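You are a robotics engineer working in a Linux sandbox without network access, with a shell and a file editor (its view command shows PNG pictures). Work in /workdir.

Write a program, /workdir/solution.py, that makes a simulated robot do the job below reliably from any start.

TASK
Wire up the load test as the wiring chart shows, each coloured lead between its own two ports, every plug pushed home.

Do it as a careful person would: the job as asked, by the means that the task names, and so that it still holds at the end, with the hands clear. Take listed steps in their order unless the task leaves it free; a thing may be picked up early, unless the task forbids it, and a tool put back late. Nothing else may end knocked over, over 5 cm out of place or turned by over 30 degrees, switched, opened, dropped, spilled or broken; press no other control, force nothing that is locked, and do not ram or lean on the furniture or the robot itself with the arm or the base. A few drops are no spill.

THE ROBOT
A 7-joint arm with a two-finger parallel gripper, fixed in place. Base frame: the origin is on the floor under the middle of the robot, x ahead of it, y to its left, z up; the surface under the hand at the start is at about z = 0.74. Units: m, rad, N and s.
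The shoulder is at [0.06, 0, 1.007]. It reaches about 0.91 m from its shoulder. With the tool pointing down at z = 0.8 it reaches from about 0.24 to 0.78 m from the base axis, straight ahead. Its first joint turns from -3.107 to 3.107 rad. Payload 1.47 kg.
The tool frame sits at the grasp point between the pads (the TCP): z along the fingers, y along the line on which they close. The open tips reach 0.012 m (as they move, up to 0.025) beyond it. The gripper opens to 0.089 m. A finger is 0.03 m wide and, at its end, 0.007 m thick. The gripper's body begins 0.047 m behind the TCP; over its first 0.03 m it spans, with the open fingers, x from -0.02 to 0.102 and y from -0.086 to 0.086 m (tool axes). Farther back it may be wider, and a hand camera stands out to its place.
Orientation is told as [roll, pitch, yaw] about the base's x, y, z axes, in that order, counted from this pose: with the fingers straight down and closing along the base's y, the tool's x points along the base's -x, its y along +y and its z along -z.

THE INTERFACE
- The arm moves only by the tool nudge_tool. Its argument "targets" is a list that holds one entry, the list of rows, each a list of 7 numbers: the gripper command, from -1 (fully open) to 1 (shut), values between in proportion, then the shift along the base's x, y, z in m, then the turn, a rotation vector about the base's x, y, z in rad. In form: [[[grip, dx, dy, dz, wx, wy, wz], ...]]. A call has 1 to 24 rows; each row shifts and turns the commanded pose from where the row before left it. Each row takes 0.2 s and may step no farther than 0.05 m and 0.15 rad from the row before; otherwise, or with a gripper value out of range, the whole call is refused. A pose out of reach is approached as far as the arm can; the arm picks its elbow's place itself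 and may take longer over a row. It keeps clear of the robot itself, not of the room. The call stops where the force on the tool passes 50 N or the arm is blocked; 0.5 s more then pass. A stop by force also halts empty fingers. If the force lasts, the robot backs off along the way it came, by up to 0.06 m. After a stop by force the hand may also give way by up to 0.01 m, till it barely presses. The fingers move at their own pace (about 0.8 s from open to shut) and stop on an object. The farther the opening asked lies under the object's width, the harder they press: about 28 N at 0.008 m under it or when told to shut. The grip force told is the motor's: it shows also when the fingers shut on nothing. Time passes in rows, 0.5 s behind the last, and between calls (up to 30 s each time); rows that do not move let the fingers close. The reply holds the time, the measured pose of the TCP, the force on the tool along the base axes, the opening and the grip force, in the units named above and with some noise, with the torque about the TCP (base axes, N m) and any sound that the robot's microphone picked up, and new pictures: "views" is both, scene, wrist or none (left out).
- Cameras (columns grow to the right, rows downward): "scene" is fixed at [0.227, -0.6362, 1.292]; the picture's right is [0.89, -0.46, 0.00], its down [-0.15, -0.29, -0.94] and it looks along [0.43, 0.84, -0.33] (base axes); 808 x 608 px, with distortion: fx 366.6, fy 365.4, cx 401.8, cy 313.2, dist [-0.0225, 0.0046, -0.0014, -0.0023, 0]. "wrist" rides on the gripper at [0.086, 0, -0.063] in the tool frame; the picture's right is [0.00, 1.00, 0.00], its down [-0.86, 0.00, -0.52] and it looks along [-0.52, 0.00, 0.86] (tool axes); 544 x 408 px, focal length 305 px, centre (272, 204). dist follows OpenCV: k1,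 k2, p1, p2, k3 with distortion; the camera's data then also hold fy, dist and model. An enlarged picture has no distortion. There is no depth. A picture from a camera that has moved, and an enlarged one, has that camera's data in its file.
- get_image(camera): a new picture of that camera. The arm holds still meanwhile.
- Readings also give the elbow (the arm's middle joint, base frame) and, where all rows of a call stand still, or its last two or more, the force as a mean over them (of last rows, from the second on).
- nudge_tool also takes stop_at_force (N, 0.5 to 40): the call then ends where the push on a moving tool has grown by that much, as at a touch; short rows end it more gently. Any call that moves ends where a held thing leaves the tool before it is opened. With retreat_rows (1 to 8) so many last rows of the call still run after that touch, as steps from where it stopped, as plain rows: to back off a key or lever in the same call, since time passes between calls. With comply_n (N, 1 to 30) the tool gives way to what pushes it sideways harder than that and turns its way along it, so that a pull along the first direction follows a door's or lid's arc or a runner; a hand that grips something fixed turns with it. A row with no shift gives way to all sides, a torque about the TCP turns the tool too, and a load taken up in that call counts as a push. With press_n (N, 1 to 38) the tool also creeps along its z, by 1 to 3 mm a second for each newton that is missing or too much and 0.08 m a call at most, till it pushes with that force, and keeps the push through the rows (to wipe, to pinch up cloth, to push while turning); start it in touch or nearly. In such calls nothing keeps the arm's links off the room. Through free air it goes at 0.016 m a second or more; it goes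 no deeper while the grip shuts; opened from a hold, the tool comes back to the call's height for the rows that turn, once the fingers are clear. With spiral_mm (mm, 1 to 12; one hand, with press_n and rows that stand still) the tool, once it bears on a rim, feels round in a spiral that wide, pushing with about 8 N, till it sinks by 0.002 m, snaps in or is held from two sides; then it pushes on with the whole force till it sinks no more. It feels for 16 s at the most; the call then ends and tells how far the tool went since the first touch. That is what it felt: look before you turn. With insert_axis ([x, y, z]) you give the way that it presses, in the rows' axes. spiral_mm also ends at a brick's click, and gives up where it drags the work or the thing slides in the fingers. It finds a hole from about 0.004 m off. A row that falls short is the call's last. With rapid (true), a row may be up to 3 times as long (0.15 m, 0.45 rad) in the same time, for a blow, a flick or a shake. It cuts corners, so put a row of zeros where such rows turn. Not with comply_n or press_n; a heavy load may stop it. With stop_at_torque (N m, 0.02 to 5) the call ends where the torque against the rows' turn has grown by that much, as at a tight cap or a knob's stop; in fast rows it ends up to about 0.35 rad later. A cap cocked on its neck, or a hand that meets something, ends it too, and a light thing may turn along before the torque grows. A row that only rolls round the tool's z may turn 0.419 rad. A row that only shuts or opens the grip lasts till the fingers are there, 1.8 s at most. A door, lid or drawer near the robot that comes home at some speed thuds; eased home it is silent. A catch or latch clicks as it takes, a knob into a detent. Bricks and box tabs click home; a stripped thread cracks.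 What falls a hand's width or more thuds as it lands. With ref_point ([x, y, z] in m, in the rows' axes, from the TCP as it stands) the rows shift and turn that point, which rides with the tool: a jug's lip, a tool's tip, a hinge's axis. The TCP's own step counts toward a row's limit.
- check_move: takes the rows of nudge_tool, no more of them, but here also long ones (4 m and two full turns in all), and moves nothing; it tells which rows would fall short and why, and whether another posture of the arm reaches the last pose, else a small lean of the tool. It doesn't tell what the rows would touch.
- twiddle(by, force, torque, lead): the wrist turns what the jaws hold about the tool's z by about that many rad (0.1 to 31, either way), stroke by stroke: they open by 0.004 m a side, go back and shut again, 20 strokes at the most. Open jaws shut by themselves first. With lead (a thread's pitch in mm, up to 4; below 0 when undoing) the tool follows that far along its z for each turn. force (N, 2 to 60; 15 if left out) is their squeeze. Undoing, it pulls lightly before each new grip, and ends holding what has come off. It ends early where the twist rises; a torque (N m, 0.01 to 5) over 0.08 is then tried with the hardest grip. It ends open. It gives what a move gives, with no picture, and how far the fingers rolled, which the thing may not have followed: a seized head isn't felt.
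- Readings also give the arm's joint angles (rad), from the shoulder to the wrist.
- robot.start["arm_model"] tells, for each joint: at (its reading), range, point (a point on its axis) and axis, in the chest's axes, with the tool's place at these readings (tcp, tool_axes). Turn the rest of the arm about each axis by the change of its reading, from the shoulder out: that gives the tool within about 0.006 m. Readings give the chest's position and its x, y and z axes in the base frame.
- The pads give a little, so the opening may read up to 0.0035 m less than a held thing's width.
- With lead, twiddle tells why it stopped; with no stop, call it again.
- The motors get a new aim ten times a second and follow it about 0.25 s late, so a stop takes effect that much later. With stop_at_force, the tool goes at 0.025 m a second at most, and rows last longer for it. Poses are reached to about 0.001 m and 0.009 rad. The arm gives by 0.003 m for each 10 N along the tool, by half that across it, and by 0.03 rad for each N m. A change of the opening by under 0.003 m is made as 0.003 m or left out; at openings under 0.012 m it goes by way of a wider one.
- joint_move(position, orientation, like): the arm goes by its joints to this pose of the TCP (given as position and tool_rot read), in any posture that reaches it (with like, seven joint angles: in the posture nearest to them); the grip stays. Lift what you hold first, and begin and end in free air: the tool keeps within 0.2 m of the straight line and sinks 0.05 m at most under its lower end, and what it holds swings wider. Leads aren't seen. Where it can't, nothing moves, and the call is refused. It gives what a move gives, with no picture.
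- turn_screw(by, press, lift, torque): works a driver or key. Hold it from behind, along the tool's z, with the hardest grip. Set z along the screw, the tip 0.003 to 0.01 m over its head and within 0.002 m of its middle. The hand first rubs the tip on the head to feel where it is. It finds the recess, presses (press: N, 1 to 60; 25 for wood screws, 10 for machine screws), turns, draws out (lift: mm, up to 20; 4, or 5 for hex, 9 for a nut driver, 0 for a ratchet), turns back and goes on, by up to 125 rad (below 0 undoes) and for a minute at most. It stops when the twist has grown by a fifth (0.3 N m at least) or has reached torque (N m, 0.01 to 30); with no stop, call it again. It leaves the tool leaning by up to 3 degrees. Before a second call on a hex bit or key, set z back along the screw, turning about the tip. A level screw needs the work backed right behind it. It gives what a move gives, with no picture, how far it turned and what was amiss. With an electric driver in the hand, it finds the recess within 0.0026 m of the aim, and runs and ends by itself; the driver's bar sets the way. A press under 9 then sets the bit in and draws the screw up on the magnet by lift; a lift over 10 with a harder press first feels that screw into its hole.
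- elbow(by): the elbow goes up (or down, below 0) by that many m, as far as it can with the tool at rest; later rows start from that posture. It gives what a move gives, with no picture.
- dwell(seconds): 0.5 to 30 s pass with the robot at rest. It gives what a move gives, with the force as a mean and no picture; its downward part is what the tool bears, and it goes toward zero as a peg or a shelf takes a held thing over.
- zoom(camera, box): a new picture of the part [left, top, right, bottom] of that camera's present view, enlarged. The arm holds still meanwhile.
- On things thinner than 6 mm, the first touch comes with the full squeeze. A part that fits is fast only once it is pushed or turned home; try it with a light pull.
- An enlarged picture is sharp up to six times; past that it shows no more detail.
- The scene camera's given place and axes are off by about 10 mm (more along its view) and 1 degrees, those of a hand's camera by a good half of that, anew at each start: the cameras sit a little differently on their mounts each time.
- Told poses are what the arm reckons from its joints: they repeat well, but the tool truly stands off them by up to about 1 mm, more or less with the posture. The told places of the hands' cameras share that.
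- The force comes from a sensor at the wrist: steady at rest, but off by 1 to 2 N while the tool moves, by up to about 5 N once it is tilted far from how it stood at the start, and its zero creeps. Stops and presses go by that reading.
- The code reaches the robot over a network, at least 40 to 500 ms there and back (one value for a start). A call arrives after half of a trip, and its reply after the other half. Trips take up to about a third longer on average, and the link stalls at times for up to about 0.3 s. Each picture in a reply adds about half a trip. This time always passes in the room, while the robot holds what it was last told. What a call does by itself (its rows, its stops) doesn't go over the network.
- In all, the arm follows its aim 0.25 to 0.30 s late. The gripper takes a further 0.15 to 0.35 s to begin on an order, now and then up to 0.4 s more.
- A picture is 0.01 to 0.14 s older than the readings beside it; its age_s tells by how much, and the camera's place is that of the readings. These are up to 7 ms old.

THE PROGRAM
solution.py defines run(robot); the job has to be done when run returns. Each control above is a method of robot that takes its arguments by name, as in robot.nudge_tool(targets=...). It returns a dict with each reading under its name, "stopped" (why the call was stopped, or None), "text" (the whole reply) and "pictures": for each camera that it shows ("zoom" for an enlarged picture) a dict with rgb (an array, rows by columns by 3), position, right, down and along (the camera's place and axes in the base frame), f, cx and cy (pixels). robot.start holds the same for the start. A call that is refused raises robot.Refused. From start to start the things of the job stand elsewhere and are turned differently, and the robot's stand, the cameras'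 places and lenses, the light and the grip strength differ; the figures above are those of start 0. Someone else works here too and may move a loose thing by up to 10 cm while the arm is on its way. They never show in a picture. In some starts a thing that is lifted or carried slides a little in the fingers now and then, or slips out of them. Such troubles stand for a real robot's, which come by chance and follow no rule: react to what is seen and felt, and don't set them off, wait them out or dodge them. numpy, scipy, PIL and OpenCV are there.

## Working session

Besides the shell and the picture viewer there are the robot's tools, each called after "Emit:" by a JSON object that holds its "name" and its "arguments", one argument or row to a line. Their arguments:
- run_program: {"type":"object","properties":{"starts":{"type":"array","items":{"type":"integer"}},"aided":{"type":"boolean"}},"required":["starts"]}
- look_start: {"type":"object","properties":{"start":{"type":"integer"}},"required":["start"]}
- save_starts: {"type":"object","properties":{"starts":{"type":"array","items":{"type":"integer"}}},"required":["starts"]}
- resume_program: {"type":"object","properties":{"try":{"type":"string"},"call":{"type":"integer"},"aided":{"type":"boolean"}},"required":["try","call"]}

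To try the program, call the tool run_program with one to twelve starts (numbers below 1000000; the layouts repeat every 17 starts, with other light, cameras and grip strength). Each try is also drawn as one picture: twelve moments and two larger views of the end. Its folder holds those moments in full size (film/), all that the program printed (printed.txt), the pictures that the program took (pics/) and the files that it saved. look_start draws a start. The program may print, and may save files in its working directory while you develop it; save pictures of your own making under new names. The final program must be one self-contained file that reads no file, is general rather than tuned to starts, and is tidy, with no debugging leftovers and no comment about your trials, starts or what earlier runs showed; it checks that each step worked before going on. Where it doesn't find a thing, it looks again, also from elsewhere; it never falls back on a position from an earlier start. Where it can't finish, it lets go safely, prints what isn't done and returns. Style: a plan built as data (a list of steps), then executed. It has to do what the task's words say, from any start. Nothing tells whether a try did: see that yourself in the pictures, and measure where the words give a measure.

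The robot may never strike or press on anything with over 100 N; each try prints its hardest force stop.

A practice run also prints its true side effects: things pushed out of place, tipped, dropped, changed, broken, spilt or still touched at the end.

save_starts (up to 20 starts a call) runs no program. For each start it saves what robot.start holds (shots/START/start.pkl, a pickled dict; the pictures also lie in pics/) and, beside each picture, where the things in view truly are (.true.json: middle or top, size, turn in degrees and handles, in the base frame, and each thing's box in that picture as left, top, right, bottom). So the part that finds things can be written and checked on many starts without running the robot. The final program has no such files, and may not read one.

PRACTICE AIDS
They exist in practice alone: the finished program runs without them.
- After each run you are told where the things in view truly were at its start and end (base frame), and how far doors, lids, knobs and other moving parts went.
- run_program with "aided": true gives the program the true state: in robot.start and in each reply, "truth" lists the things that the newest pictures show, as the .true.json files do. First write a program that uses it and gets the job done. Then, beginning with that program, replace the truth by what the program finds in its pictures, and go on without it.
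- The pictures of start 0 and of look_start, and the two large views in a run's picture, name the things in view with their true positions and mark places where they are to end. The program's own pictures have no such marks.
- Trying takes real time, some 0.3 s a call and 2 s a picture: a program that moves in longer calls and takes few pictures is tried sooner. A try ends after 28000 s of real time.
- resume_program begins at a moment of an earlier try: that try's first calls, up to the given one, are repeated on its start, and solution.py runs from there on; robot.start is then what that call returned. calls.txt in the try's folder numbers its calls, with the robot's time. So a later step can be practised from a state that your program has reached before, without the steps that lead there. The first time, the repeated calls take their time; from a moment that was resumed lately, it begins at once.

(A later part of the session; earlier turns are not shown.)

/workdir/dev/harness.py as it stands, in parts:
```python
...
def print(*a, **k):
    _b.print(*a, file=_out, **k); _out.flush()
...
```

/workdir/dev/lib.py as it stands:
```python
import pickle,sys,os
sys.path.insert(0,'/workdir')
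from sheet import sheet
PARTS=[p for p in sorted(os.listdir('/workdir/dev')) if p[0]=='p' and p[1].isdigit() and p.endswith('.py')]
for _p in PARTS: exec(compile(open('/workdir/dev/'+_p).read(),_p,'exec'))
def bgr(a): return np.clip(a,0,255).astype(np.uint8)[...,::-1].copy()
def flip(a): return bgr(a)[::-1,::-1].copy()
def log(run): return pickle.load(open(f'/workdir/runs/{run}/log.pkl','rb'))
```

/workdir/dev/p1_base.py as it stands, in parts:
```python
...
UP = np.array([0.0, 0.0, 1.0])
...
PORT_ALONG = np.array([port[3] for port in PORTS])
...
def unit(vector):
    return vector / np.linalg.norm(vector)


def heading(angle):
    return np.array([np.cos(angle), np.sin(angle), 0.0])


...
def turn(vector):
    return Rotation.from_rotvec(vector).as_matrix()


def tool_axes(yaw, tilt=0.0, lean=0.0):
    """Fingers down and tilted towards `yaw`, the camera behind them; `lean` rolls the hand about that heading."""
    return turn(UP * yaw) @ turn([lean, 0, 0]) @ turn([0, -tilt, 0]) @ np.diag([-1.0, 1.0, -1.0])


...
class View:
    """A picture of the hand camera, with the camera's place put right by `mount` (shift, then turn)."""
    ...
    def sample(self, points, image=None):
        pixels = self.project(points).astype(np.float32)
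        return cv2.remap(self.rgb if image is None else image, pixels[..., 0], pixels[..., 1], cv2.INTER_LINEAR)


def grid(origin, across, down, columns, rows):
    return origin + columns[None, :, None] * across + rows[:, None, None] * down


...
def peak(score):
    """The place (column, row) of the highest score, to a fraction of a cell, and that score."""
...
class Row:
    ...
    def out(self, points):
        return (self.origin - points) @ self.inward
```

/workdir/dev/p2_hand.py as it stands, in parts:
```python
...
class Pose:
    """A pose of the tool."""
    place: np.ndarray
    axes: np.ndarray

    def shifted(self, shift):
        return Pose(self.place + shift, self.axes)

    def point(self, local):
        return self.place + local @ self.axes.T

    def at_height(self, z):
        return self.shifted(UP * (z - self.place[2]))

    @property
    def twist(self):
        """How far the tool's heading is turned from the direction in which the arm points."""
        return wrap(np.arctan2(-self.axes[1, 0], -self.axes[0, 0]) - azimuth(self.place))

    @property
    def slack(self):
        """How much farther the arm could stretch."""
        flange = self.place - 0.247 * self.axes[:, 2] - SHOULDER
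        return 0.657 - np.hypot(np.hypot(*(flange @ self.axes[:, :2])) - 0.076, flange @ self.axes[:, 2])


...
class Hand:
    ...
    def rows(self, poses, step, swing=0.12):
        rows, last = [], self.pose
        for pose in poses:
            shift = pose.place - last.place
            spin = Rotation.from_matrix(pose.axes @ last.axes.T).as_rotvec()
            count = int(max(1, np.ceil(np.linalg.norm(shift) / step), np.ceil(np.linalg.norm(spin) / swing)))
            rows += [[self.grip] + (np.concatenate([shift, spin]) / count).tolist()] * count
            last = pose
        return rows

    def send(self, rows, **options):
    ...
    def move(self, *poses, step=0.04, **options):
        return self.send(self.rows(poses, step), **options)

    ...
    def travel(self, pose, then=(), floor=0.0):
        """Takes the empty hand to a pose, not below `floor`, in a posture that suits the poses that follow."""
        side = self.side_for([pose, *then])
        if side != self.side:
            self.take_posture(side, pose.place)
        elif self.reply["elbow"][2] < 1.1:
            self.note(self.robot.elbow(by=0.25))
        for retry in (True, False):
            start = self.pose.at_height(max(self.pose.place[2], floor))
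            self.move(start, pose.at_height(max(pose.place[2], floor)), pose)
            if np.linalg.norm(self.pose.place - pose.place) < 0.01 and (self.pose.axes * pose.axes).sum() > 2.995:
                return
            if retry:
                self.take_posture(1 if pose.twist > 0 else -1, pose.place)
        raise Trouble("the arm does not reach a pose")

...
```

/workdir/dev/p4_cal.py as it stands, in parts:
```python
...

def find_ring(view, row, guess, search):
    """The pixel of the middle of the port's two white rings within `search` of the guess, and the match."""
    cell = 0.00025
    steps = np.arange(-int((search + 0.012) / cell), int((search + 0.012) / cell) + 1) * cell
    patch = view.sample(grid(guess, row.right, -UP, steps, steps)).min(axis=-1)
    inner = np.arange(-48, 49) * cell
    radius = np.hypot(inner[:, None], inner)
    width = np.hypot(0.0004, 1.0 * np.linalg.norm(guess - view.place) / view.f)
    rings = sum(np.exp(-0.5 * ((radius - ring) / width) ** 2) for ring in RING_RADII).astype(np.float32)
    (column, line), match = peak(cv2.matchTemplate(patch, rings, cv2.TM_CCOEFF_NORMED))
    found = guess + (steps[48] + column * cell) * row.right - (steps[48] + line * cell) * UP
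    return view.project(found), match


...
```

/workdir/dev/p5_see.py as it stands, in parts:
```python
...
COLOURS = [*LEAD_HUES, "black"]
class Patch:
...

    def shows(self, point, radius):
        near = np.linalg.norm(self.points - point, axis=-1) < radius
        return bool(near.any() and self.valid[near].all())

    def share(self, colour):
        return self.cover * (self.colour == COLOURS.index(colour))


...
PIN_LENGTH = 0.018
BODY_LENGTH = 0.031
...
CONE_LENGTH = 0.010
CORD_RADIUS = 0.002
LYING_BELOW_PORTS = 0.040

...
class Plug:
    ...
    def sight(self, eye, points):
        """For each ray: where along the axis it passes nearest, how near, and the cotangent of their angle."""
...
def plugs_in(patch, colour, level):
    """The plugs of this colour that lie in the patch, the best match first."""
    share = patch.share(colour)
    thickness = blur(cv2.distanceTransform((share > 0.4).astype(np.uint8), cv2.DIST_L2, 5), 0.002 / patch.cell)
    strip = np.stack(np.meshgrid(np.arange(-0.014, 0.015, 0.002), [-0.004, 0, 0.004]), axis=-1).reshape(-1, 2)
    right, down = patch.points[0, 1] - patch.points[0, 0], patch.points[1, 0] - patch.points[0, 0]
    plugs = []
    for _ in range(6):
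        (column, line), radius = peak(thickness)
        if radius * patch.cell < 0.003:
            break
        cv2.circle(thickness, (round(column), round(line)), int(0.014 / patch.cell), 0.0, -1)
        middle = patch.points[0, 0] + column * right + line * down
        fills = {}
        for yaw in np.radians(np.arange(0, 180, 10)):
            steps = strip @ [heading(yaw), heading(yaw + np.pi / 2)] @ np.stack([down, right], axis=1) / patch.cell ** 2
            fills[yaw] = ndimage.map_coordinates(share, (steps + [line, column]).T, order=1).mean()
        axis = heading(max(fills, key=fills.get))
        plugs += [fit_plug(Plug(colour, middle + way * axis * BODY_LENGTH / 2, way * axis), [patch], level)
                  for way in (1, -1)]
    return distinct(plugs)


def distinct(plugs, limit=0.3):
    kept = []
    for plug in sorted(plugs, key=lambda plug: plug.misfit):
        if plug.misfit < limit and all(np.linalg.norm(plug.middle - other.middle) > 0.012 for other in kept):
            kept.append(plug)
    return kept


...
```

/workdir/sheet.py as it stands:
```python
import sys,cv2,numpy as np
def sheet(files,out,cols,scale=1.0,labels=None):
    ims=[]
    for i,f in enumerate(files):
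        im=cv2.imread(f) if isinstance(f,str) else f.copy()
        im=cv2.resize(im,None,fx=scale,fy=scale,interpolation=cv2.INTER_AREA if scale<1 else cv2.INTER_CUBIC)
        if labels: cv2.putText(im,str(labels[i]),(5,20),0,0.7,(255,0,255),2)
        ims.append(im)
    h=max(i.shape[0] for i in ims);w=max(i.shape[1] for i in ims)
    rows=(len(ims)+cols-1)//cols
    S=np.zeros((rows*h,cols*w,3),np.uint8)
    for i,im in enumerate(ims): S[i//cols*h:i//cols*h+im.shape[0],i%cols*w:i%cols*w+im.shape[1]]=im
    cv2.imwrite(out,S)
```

View /workdir/v/a.png

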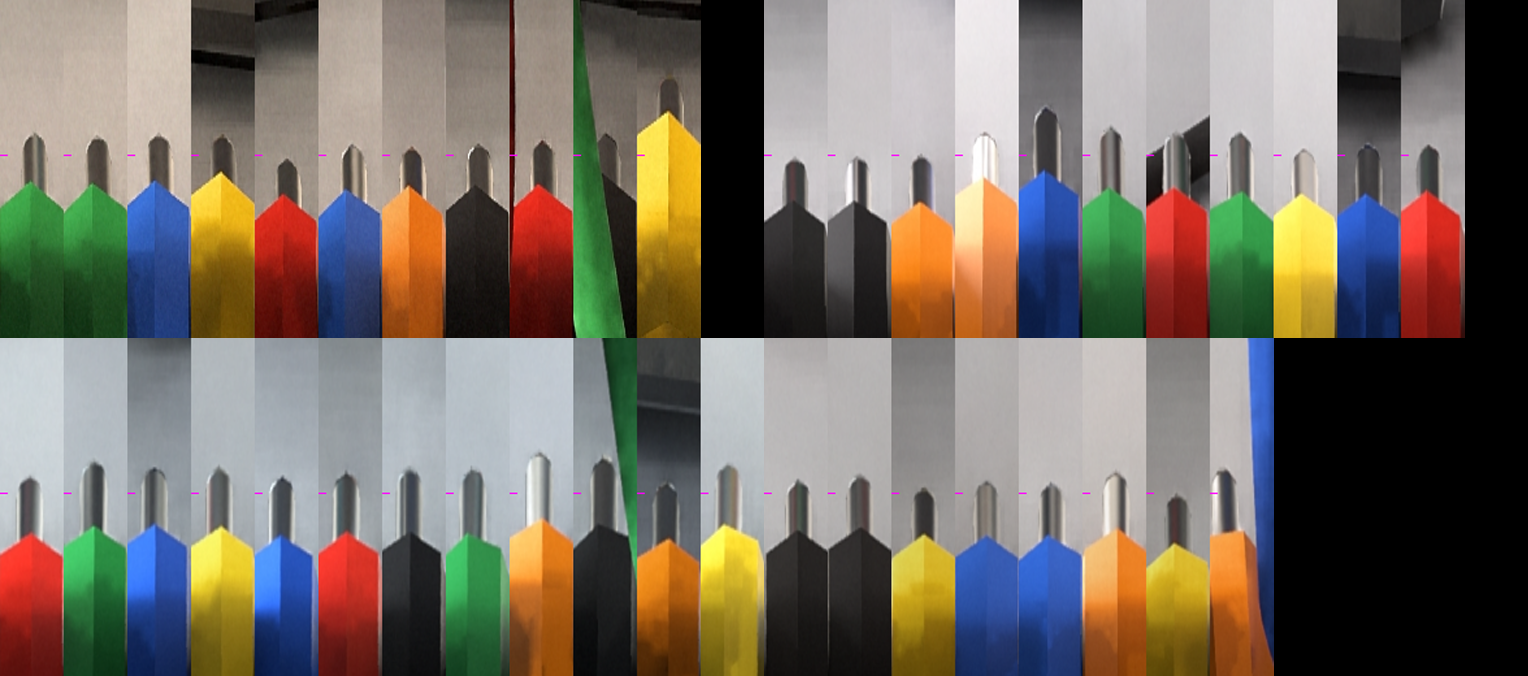

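```bash
cd /workdir; rm dev/p6_job.py; python - <<'E'
s=open('dev/p5_see.py').read()
s=s.replace('''    def shows(self, point, radius):
        near = np.linalg.norm(self.points - point, axis=-1) < radius
        return bool(near.any() and self.valid[near].all())

''','''    def cells(self, points):
        """The columns and lines of a level patch at which its eye sees these points."""
        origin = self.points[0, 0]
        steps = np.stack([self.points[0, 1] - origin, self.points[1, 0] - origin], axis=1) / self.cell ** 2
        rays = points - self.eye
        return (self.eye + rays * (origin[2] - self.eye[2]) / rays[..., 2:] - origin) @ steps

''')
s=s.replace("LYING_BELOW_PORTS = 0.040","LYING_BELOW_PORTS = 0.041")
s=s.replace('''    right, down = patch.points[0, 1] - patch.points[0, 0], patch.points[1, 0] - patch.points[0, 0]
''','')
s=s.replace('''        cv2.circle(thickness, (round(column), round(line)), int(0.014 / patch.cell), 0.0, -1)
        middle = patch.points[0, 0] + column * right + line * down
        fills = {}
        for yaw in np.radians(np.arange(0, 180, 10)):
            steps = strip @ [heading(yaw), heading(yaw + np.pi / 2)] @ np.stack([down, right], axis=1) / patch.cell ** 2
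            fills[yaw] = ndimage.map_coordinates(share, (steps + [line, column]).T, order=1).mean()
''','''        cv2.circle(thickness, (round(column), round(line)), int(0.014 / patch.cell), 0.0, -1)
        middle = patch.points[round(line), round(column)]
        fills = {}
        for yaw in np.radians(np.arange(0, 180, 10)):
            cells = patch.cells(middle + strip @ [heading(yaw), heading(yaw + np.pi / 2)])
            fills[yaw] = ndimage.map_coordinates(share, cells.T[::-1], order=1).mean()
''')
s=s.replace('''    @property
    def yaw(self):
        return np.arctan2(self.axis[1], self.axis[0])
''','''    @property
    def rear(self):
        return self.front - self.axis * (BODY_LENGTH + CONE_LENGTH)

    @property
    def yaw(self):
        return np.arctan2(self.axis[1], self.axis[0])
''')
s=s.replace('''    return distinct(plugs)


def distinct(plugs, limit=0.3):
    kept = []
    for plug in sorted(plugs, key=lambda plug: plug.misfit):
        if plug.misfit < limit and all(np.linalg.norm(plug.middle - other.middle) > 0.012 for other in kept):
            kept.append(plug)
    return kept
''','''    return [group[0] for group in grouped(plugs, 0.012)]


def grouped(plugs, distance):
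    """The well matching plugs in groups that lie at the same place, the best of each group first."""
    groups = []
    for plug in sorted(plugs, key=lambda plug: plug.misfit):
        near = [group for group in groups if np.linalg.norm(group[0].middle - plug.middle) < distance]
        if plug.misfit < MISFIT_LIMIT:
            near[0].append(plug) if near else groups.append([plug])
    return groups
''')
s=s.replace('''LYING_BELOW_PORTS = 0.041
''','''LYING_BELOW_PORTS = 0.041
MISFIT_LIMIT = 0.35
''')
open('dev/p5_see.py','w').write(s)
s=open('dev/p4_cal.py').read()
s=s.replace("def find_ring(view, row, guess, search):","def find_ring(view, row, guess, search, half_width=0.012):")
s=s.replace('''    (column, line), match = peak(cv2.matchTemplate(patch, rings, cv2.TM_CCOEFF_NORMED))
''','''    cut = 48 - round(half_width / cell)
    patch, rings = patch[:, cut:patch.shape[1] - cut], rings[:, cut:97 - cut]
    (column, line), match = peak(cv2.matchTemplate(patch, rings, cv2.TM_CCOEFF_NORMED))
''')
open('dev/p4_cal.py','w').write(s)
s=open('dev/p2_hand.py').read()
s=s.replace('''            start = self.pose.at_height(max(self.pose.place[2], floor))
            self.move(start, pose.at_height(max(pose.place[2], floor)), pose)
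''','''            start, end = (stop.at_height(max(stop.place[2], floor)) for stop in (self.pose, pose))
            swing = pose.twist - start.twist
            turned = Pose(start.place, turn(UP * swing / 2) @ start.axes) if abs(swing) > 2.4 else start
            self.move(start, turned, end, pose)
''')
s=s.replace('''            count = int(max(1, np.ceil(np.linalg.norm(shift) / step), np.ceil(np.linalg.norm(spin) / swing)))
            rows += [[self.grip] + (np.concatenate([shift, spin]) / count).tolist()] * count
            last = pose
        return rows
''','''            if count := int(np.ceil(max(np.linalg.norm(shift) / step, np.linalg.norm(spin) / swing) - 1e-6)):
                rows += [[self.grip] + (np.concatenate([shift, spin]) / count).tolist()] * count
            last = pose
        return rows
''')
open('dev/p2_hand.py','w').write(s)
E
cat > dev/p6_scene.py <<'E'
RAISED = 0.007


def local_to(points, place, yaw):
    """The points' places ahead of and beside a place."""
    return ((points - place) @ np.stack([heading(yaw), heading(yaw + np.pi / 2)], axis=1)).T


class Scene:
    """The loose plugs, and as points all that may be in the fingers' way, from several views of the bench."""

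    def __init__(self, patches, row, seated):
        self.row = row
        self.level = row.origin[2] - LYING_BELOW_PORTS
        self.plugs, sightings = [], []
        for colour in COLOURS:
            seen = [(patch, plug) for patch in patches for plug in plugs_in(patch, colour, self.level)]
            groups = grouped([plug for _, plug in seen], 0.015)
            groups.sort(key=lambda group: sum(plug.misfit - MISFIT_LIMIT for plug in group))
            groups = groups[:2 - list(seated.values()).count(colour)]
            self.plugs += [group[0] for group in groups]
            sightings += [(patch, plug) for patch, plug in seen if any(plug is other for group in groups for other in group)]
        parts = self.cords(patches, sightings)
        for plug in self.plugs:
            body = grid(plug.front, -plug.axis, heading(plug.yaw + np.pi / 2),
                        np.arange(0, 0.037, 0.002), np.arange(-0.005, 0.006, 0.002)).reshape(-1, 3)
            parts.append((plug.colour, np.concatenate([body, np.linspace(plug.front, plug.tip, 18)])))
        for port, colour in seated.items():
            body = grid(row.point(PORT_ALONG[port]), -row.inward, row.right,
                        np.arange(0, 0.046, 0.001), np.arange(-0.005, 0.006, 0.002))
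            parts.append((colour, body.reshape(-1, 3)))
        self.points = np.concatenate([points for _, points in parts])
        self.colours = np.concatenate([[colour] * len(points) for colour, points in parts])
        self.raised = self.points[:, 2] > self.level + RAISED

    def cords(self, patches, sightings):
        """For each colour, the points in space that show this colour in all views that see them."""
        flat = grid(self.row.point(0.0, 0.0, -LYING_BELOW_PORTS), self.row.right, -self.row.inward,
                    np.arange(-0.2, 0.9, 0.002), np.arange(0.014, 0.36, 0.002))
        heights = np.arange(-0.008, 0.05, 0.004)
        common = np.full((len(heights), *flat.shape[:2]), 255, np.uint8)
        views = np.zeros(common.shape, np.uint8)
        for patch in patches:
            marks = np.zeros(patch.valid.shape, np.uint8)
            for bit, colour in enumerate(COLOURS):
                shown = patch.share(colour) > (0.75 if colour == "black" else 0.45)
                for plug in (plug for source, plug in sightings if source is patch and colour in (plug.colour, "black")):
                    near = shown & (np.linalg.norm(patch.points - plug.middle, axis=-1) < 0.045)
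                    along, gap, _ = plug.sight(patch.eye, patch.points[near])
                    shown[near] = (gap > np.where(along < 0.006, 0.009, 0.004)) | (np.abs(along + 0.008) > 0.03)
                marks |= cv2.dilate(shown.astype(np.uint8), np.ones((3, 3))) << bit
            marks[~patch.valid | (self.row.out(patch.points) < 0.012)] = 255
            for layer, height in enumerate(heights):
                cells = patch.cells(flat + UP * height).astype(np.float32)
                seen = cv2.remap(marks, cells, None, cv2.INTER_NEAREST, borderValue=255)
                common[layer] &= seen
                views[layer] += seen != 255
        parts = []
        for bit, colour in enumerate(COLOURS):
            filled = (common >> bit & 1) * (views >= 2)
            count = filled.sum(axis=0)
            height = np.tensordot(heights, filled, 1)[count > 1] / count[count > 1]
            parts.append((colour, flat[count > 1] + height[:, None] * UP))
        return parts

    def cord_behind(self, plug):
        """Places and headings (towards the plug) along the first stretch of its cord, where that lies low."""
        own = self.points[(self.colours == plug.colour) & ~self.raised]
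        place, yaw, trail, lost = plug.rear, plug.yaw, [], 0
        while len(trail) < 14 and lost < 3:
            place = place - 0.008 * heading(yaw)
            ahead, beside = local_to(own, place, yaw)
            near = (np.abs(ahead) < 0.005) & (np.abs(beside) < 0.007)
            lost = 0 if near.any() else lost + 1
            if near.any():
                place = place + beside[near].mean() * heading(yaw + np.pi / 2)
                yaw -= 0.6 * np.arctan2(beside[near].mean(), 0.008)
                trail.append((place, yaw))
        return trail

    def around(self, plug):
        """What lies near a plug, without the plug itself and its cord's first stretch."""
        own = np.array([*np.linspace(plug.tip, plug.rear, 12), *(place for place, _ in self.cord_behind(plug))])
        near = np.linalg.norm(self.points - plug.middle, axis=1) < 0.3
        points, raised = self.points[near], self.raised[near]
        mine = (self.colours[near] == plug.colour) & ~raised
        mine &= np.linalg.norm(points[:, None, :2] - own[:, :2], axis=-1).min(axis=1) < 0.007
        return Clutter(points[~mine], raised[~mine])


@dataclass
class Clutter:
    """Points of things that may be in the way, and which of them stand off the bench."""
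    points: np.ndarray
    raised: np.ndarray

    def under_fingers(self, place, yaw, opening):
        """How much would be under or between fingers that came down here; raised cords between them count less."""
        ahead, beside = np.abs(local_to(self.points, place, yaw))
        weight = np.where(self.raised & (beside < opening / 2 - 0.001), 0.1, 1.0)
        return weight[(ahead < 0.017) & (beside < opening / 2 + 0.008)].sum()

    def over_plug(self, plug, margin=0.0):
        """How much stands in the way of taking a plug and lifting it."""
        ahead, beside = local_to(self.points, plug.front - GRIP_BEHIND_FRONT * plug.axis, plug.yaw)
        fingers = (np.abs(ahead) < 0.017 + margin) & (np.abs(beside) < PICK_OPENING / 2 + 0.008 + margin)
        above = self.raised & (np.abs(ahead - 0.002) < 0.042 + margin) & (np.abs(beside) < 0.009 + margin)
        return int((fingers | above).sum())


FINGERTIP = np.array([0.0, 0.0, 0.025])
GRIP_BEHIND_FRONT = 0.021
PICK_OPENING = 0.020


@dataclass
class Hold:
    """A plug in the jaws: its pin's tip in the tool frame and the tool's tilt at which the pin is level."""
    tip: np.ndarray
    tilt: float

    @property
    def axis(self):
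        return np.array([-np.cos(self.tilt), 0.0, np.sin(self.tilt)])

    def pose(self, tip, yaw, lean=0.0, dip=0.0):
        axes = tool_axes(yaw, self.tilt - dip, lean)
        return Pose(tip - axes @ self.tip, axes)

    def slid(self, ahead, deeper, tilt):
        """The hold after a shift and a turn about the middle of the pads."""
        pivot = self.tip - (PIN_LENGTH + GRIP_BEHIND_FRONT) * self.axis
        return Hold(pivot + [-ahead, 0.0, deeper] + turn([0.0, tilt, 0.0]) @ (self.tip - pivot), self.tilt + tilt)


def hold_of(plug, pose):
    tip, axis = (plug.tip - pose.place) @ pose.axes, plug.axis @ pose.axes
    return Hold(tip * [1, 0, 1], np.arctan2(axis[2], -axis[0]))


def held_edges(view, pose, hold):
    """Where the eye sees the held plug's shoulders and its pin's end against the bench, in the tool frame."""
    cell = 0.0002
    along, across = np.arange(-0.026, 0.03, cell), np.arange(-24, 25) * cell
    strip = view.sample(grid(pose.point(hold.tip * [1, 0, 1]), pose.axes[:, 1], pose.axes @ hold.axis, across, along))
    sides = np.log(strip.min(axis=-1)[:, np.abs(np.abs(across) - 0.0035) < 0.0007].mean(axis=1) + 15)
    rise = ndimage.gaussian_filter1d(sides, 5, order=1) * (along < 0.012)
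    shoulder = int(rise.argmax())
    if rise[shoulder] < 0.02:
        return []
    slope = np.abs(ndimage.gaussian_filter(np.log(strip.mean(axis=-1) + 15), (3, 1), order=(0, 1)))
    walls = slope[shoulder + 20:shoulder + 38].mean(axis=0)
    middle = 10 + int(np.argmax(np.minimum(walls[:-20], walls[20:]) * np.hanning(len(walls) - 20) ** 0.3))
    fall = ndimage.gaussian_filter1d(slope[:, middle - 10:middle + 11].mean(axis=1), 4, order=1)
    end = shoulder + 28 + int(fall[shoulder + 28:shoulder + 110].argmin())
    marks = [shoulder, end] if fall[end] < -0.001 else [shoulder]
    return [hold.tip * [1, 0, 1] + [0.0, across[middle], 0.0] + along[mark] * hold.axis for mark in marks]


def refined(hold, eye, edges):
    """The likeliest hold near this one that shows these edges."""
    rays = [unit((edge - eye) * [1, 0, 1]) for edge in edges]

    def errors(x):
        tried = hold.slid(*x)
        shoulder = tried.tip - PIN_LENGTH * tried.axis + 0.005 * np.cross([0.0, -1.0, 0.0], tried.axis)
        misses = [np.cross(ray, spot - eye)[1] - size for ray, spot, size in zip(rays, (shoulder, tried.tip), (0.0, 0.0))]
        return np.concatenate([np.array(misses) / 0.0002, x / [0.003, 0.0012, 0.06]])

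    found = hold.slid(*least_squares(errors, np.zeros(3), x_scale=[0.001, 0.001, 0.02]).x)
    return Hold(found.tip * [1, 0, 1] + edges[-1] * [0, 1, 0], found.tilt)
E
cat > dev/t8.py <<'E'
exec(open('/workdir/dev/lib.py').read())
for run in ('008_start0','008_start14','008_start5','008_start9','008_start16','008_start3'):
    L=log(run); E=pickle.load(open(f'/workdir/runs/{run}/events.pkl','rb')); m=E[0][2]['mount']
    o=''
    for e in E:
        if e[0]=='grasped' and L[e[1]-3][2]['opening']>.011:
            v=View(L[e[1]-1][2]['pictures']['zoom'],m); i=e[2]; pose=Pose(i['place'],i['axes'])
            t=np.arctan2(pose.axes[2,0]*-1,-pose.axes[2,2])
            h=Hold(np.array([i['tip'][0],0,.025+(.015-i['tip'][0])*np.tan(t)-.0058/np.cos(t)]),t)
            ed=held_edges(v,pose,h); eye=(v.place-pose.place)@pose.axes
            if not ed: o+=' none'; continue
            r=[unit((x-eye)*[1,0,1]) for x in ed]
            sh=h.tip-PIN_LENGTH*h.axis+.005*np.cross([0,-1.,0],h.axis)
            o+=' ['+' '.join('%.1f'%(np.cross(a,b-eye)[1]*1e3) for a,b in zip(r,(sh,h.tip)))+' y%.1f]'%(ed[0][1]*1e3)
    print(run,o)
print(np.cross([0,-1.,0],h.axis))
E
python dev/t8.py
```

```text
008_start0  [1.3 2.0 y0.2] [1.8 2.6 y0.2] [1.8 2.6 y-0.2] [1.4 2.6 y0.2] [1.7 2.7 y0.0] [1.0 1.7 y0.6] [1.5 2.7 y-0.2] [1.8 2.7 y0.2] [1.5 2.5 y0.0] [1.3 2.7 y0.0] [4.1 3.6 y0.4]
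008_start14  [1.4 2.3 y-0.2] [0.3 1.0 y-0.4] [0.7 1.5 y0.0] [0.3 1.1 y-0.4] [1.2 2.0 y-0.2] [0.2 0.7 y-0.4] [4.2 2.7 y1.8] [0.6 1.6 y0.0] [0.9 1.5 y0.0] [0.3 0.9 y0.2] [0.4 1.5 y-0.8]
008_start5  [0.7 1.5 y-0.2] [0.7 1.1 y-0.2] [0.9 1.6 y-0.8] [0.3 1.2 y-0.6] [0.8 1.6 y-1.0] [1.0 1.8 y-0.6] [1.5 2.1 y-1.0] [1.1 1.5 y-0.6] [0.8 1.2 y-0.4] [1.5 2.4 y0.6] [1.0 2.0 y-0.6] [1.4 2.1 y-0.4]
008_start9  [1.4 2.3 y0.6] [0.9 1.7 y-0.2] [1.0 1.9 y0.4] [1.2 2.0 y-0.2] [1.1 1.6 y0.4] [1.4 1.9 y0.4] [0.7 1.6 y0.0] [-1.3 -1.5 y-0.4]
008_start16  [0.5 1.2 y1.2] [0.1 0.7 y0.6] [0.2 1.0 y0.8] [0.2 0.4 y1.0] [0.6 1.1 y1.0] [0.2 0.9 y1.0] [-0.5 0.2 y1.0] [0.7 0.9 y0.8] [1.5 1.5 y0.8]
008_start3  [1.0 1.8 y0.2] [1.8 2.7 y0.4] [1.1 1.7 y1.4] [0.9 1.8 y0.8] [1.2 1.7 y0.4] [1.7 2.5 y0.4] [1.3 1.8 y0.4] [2.2 2.3 y-0.6] [0.9 1.8 y0.6]
[-0.12368345 -0.         -0.99232172]
```

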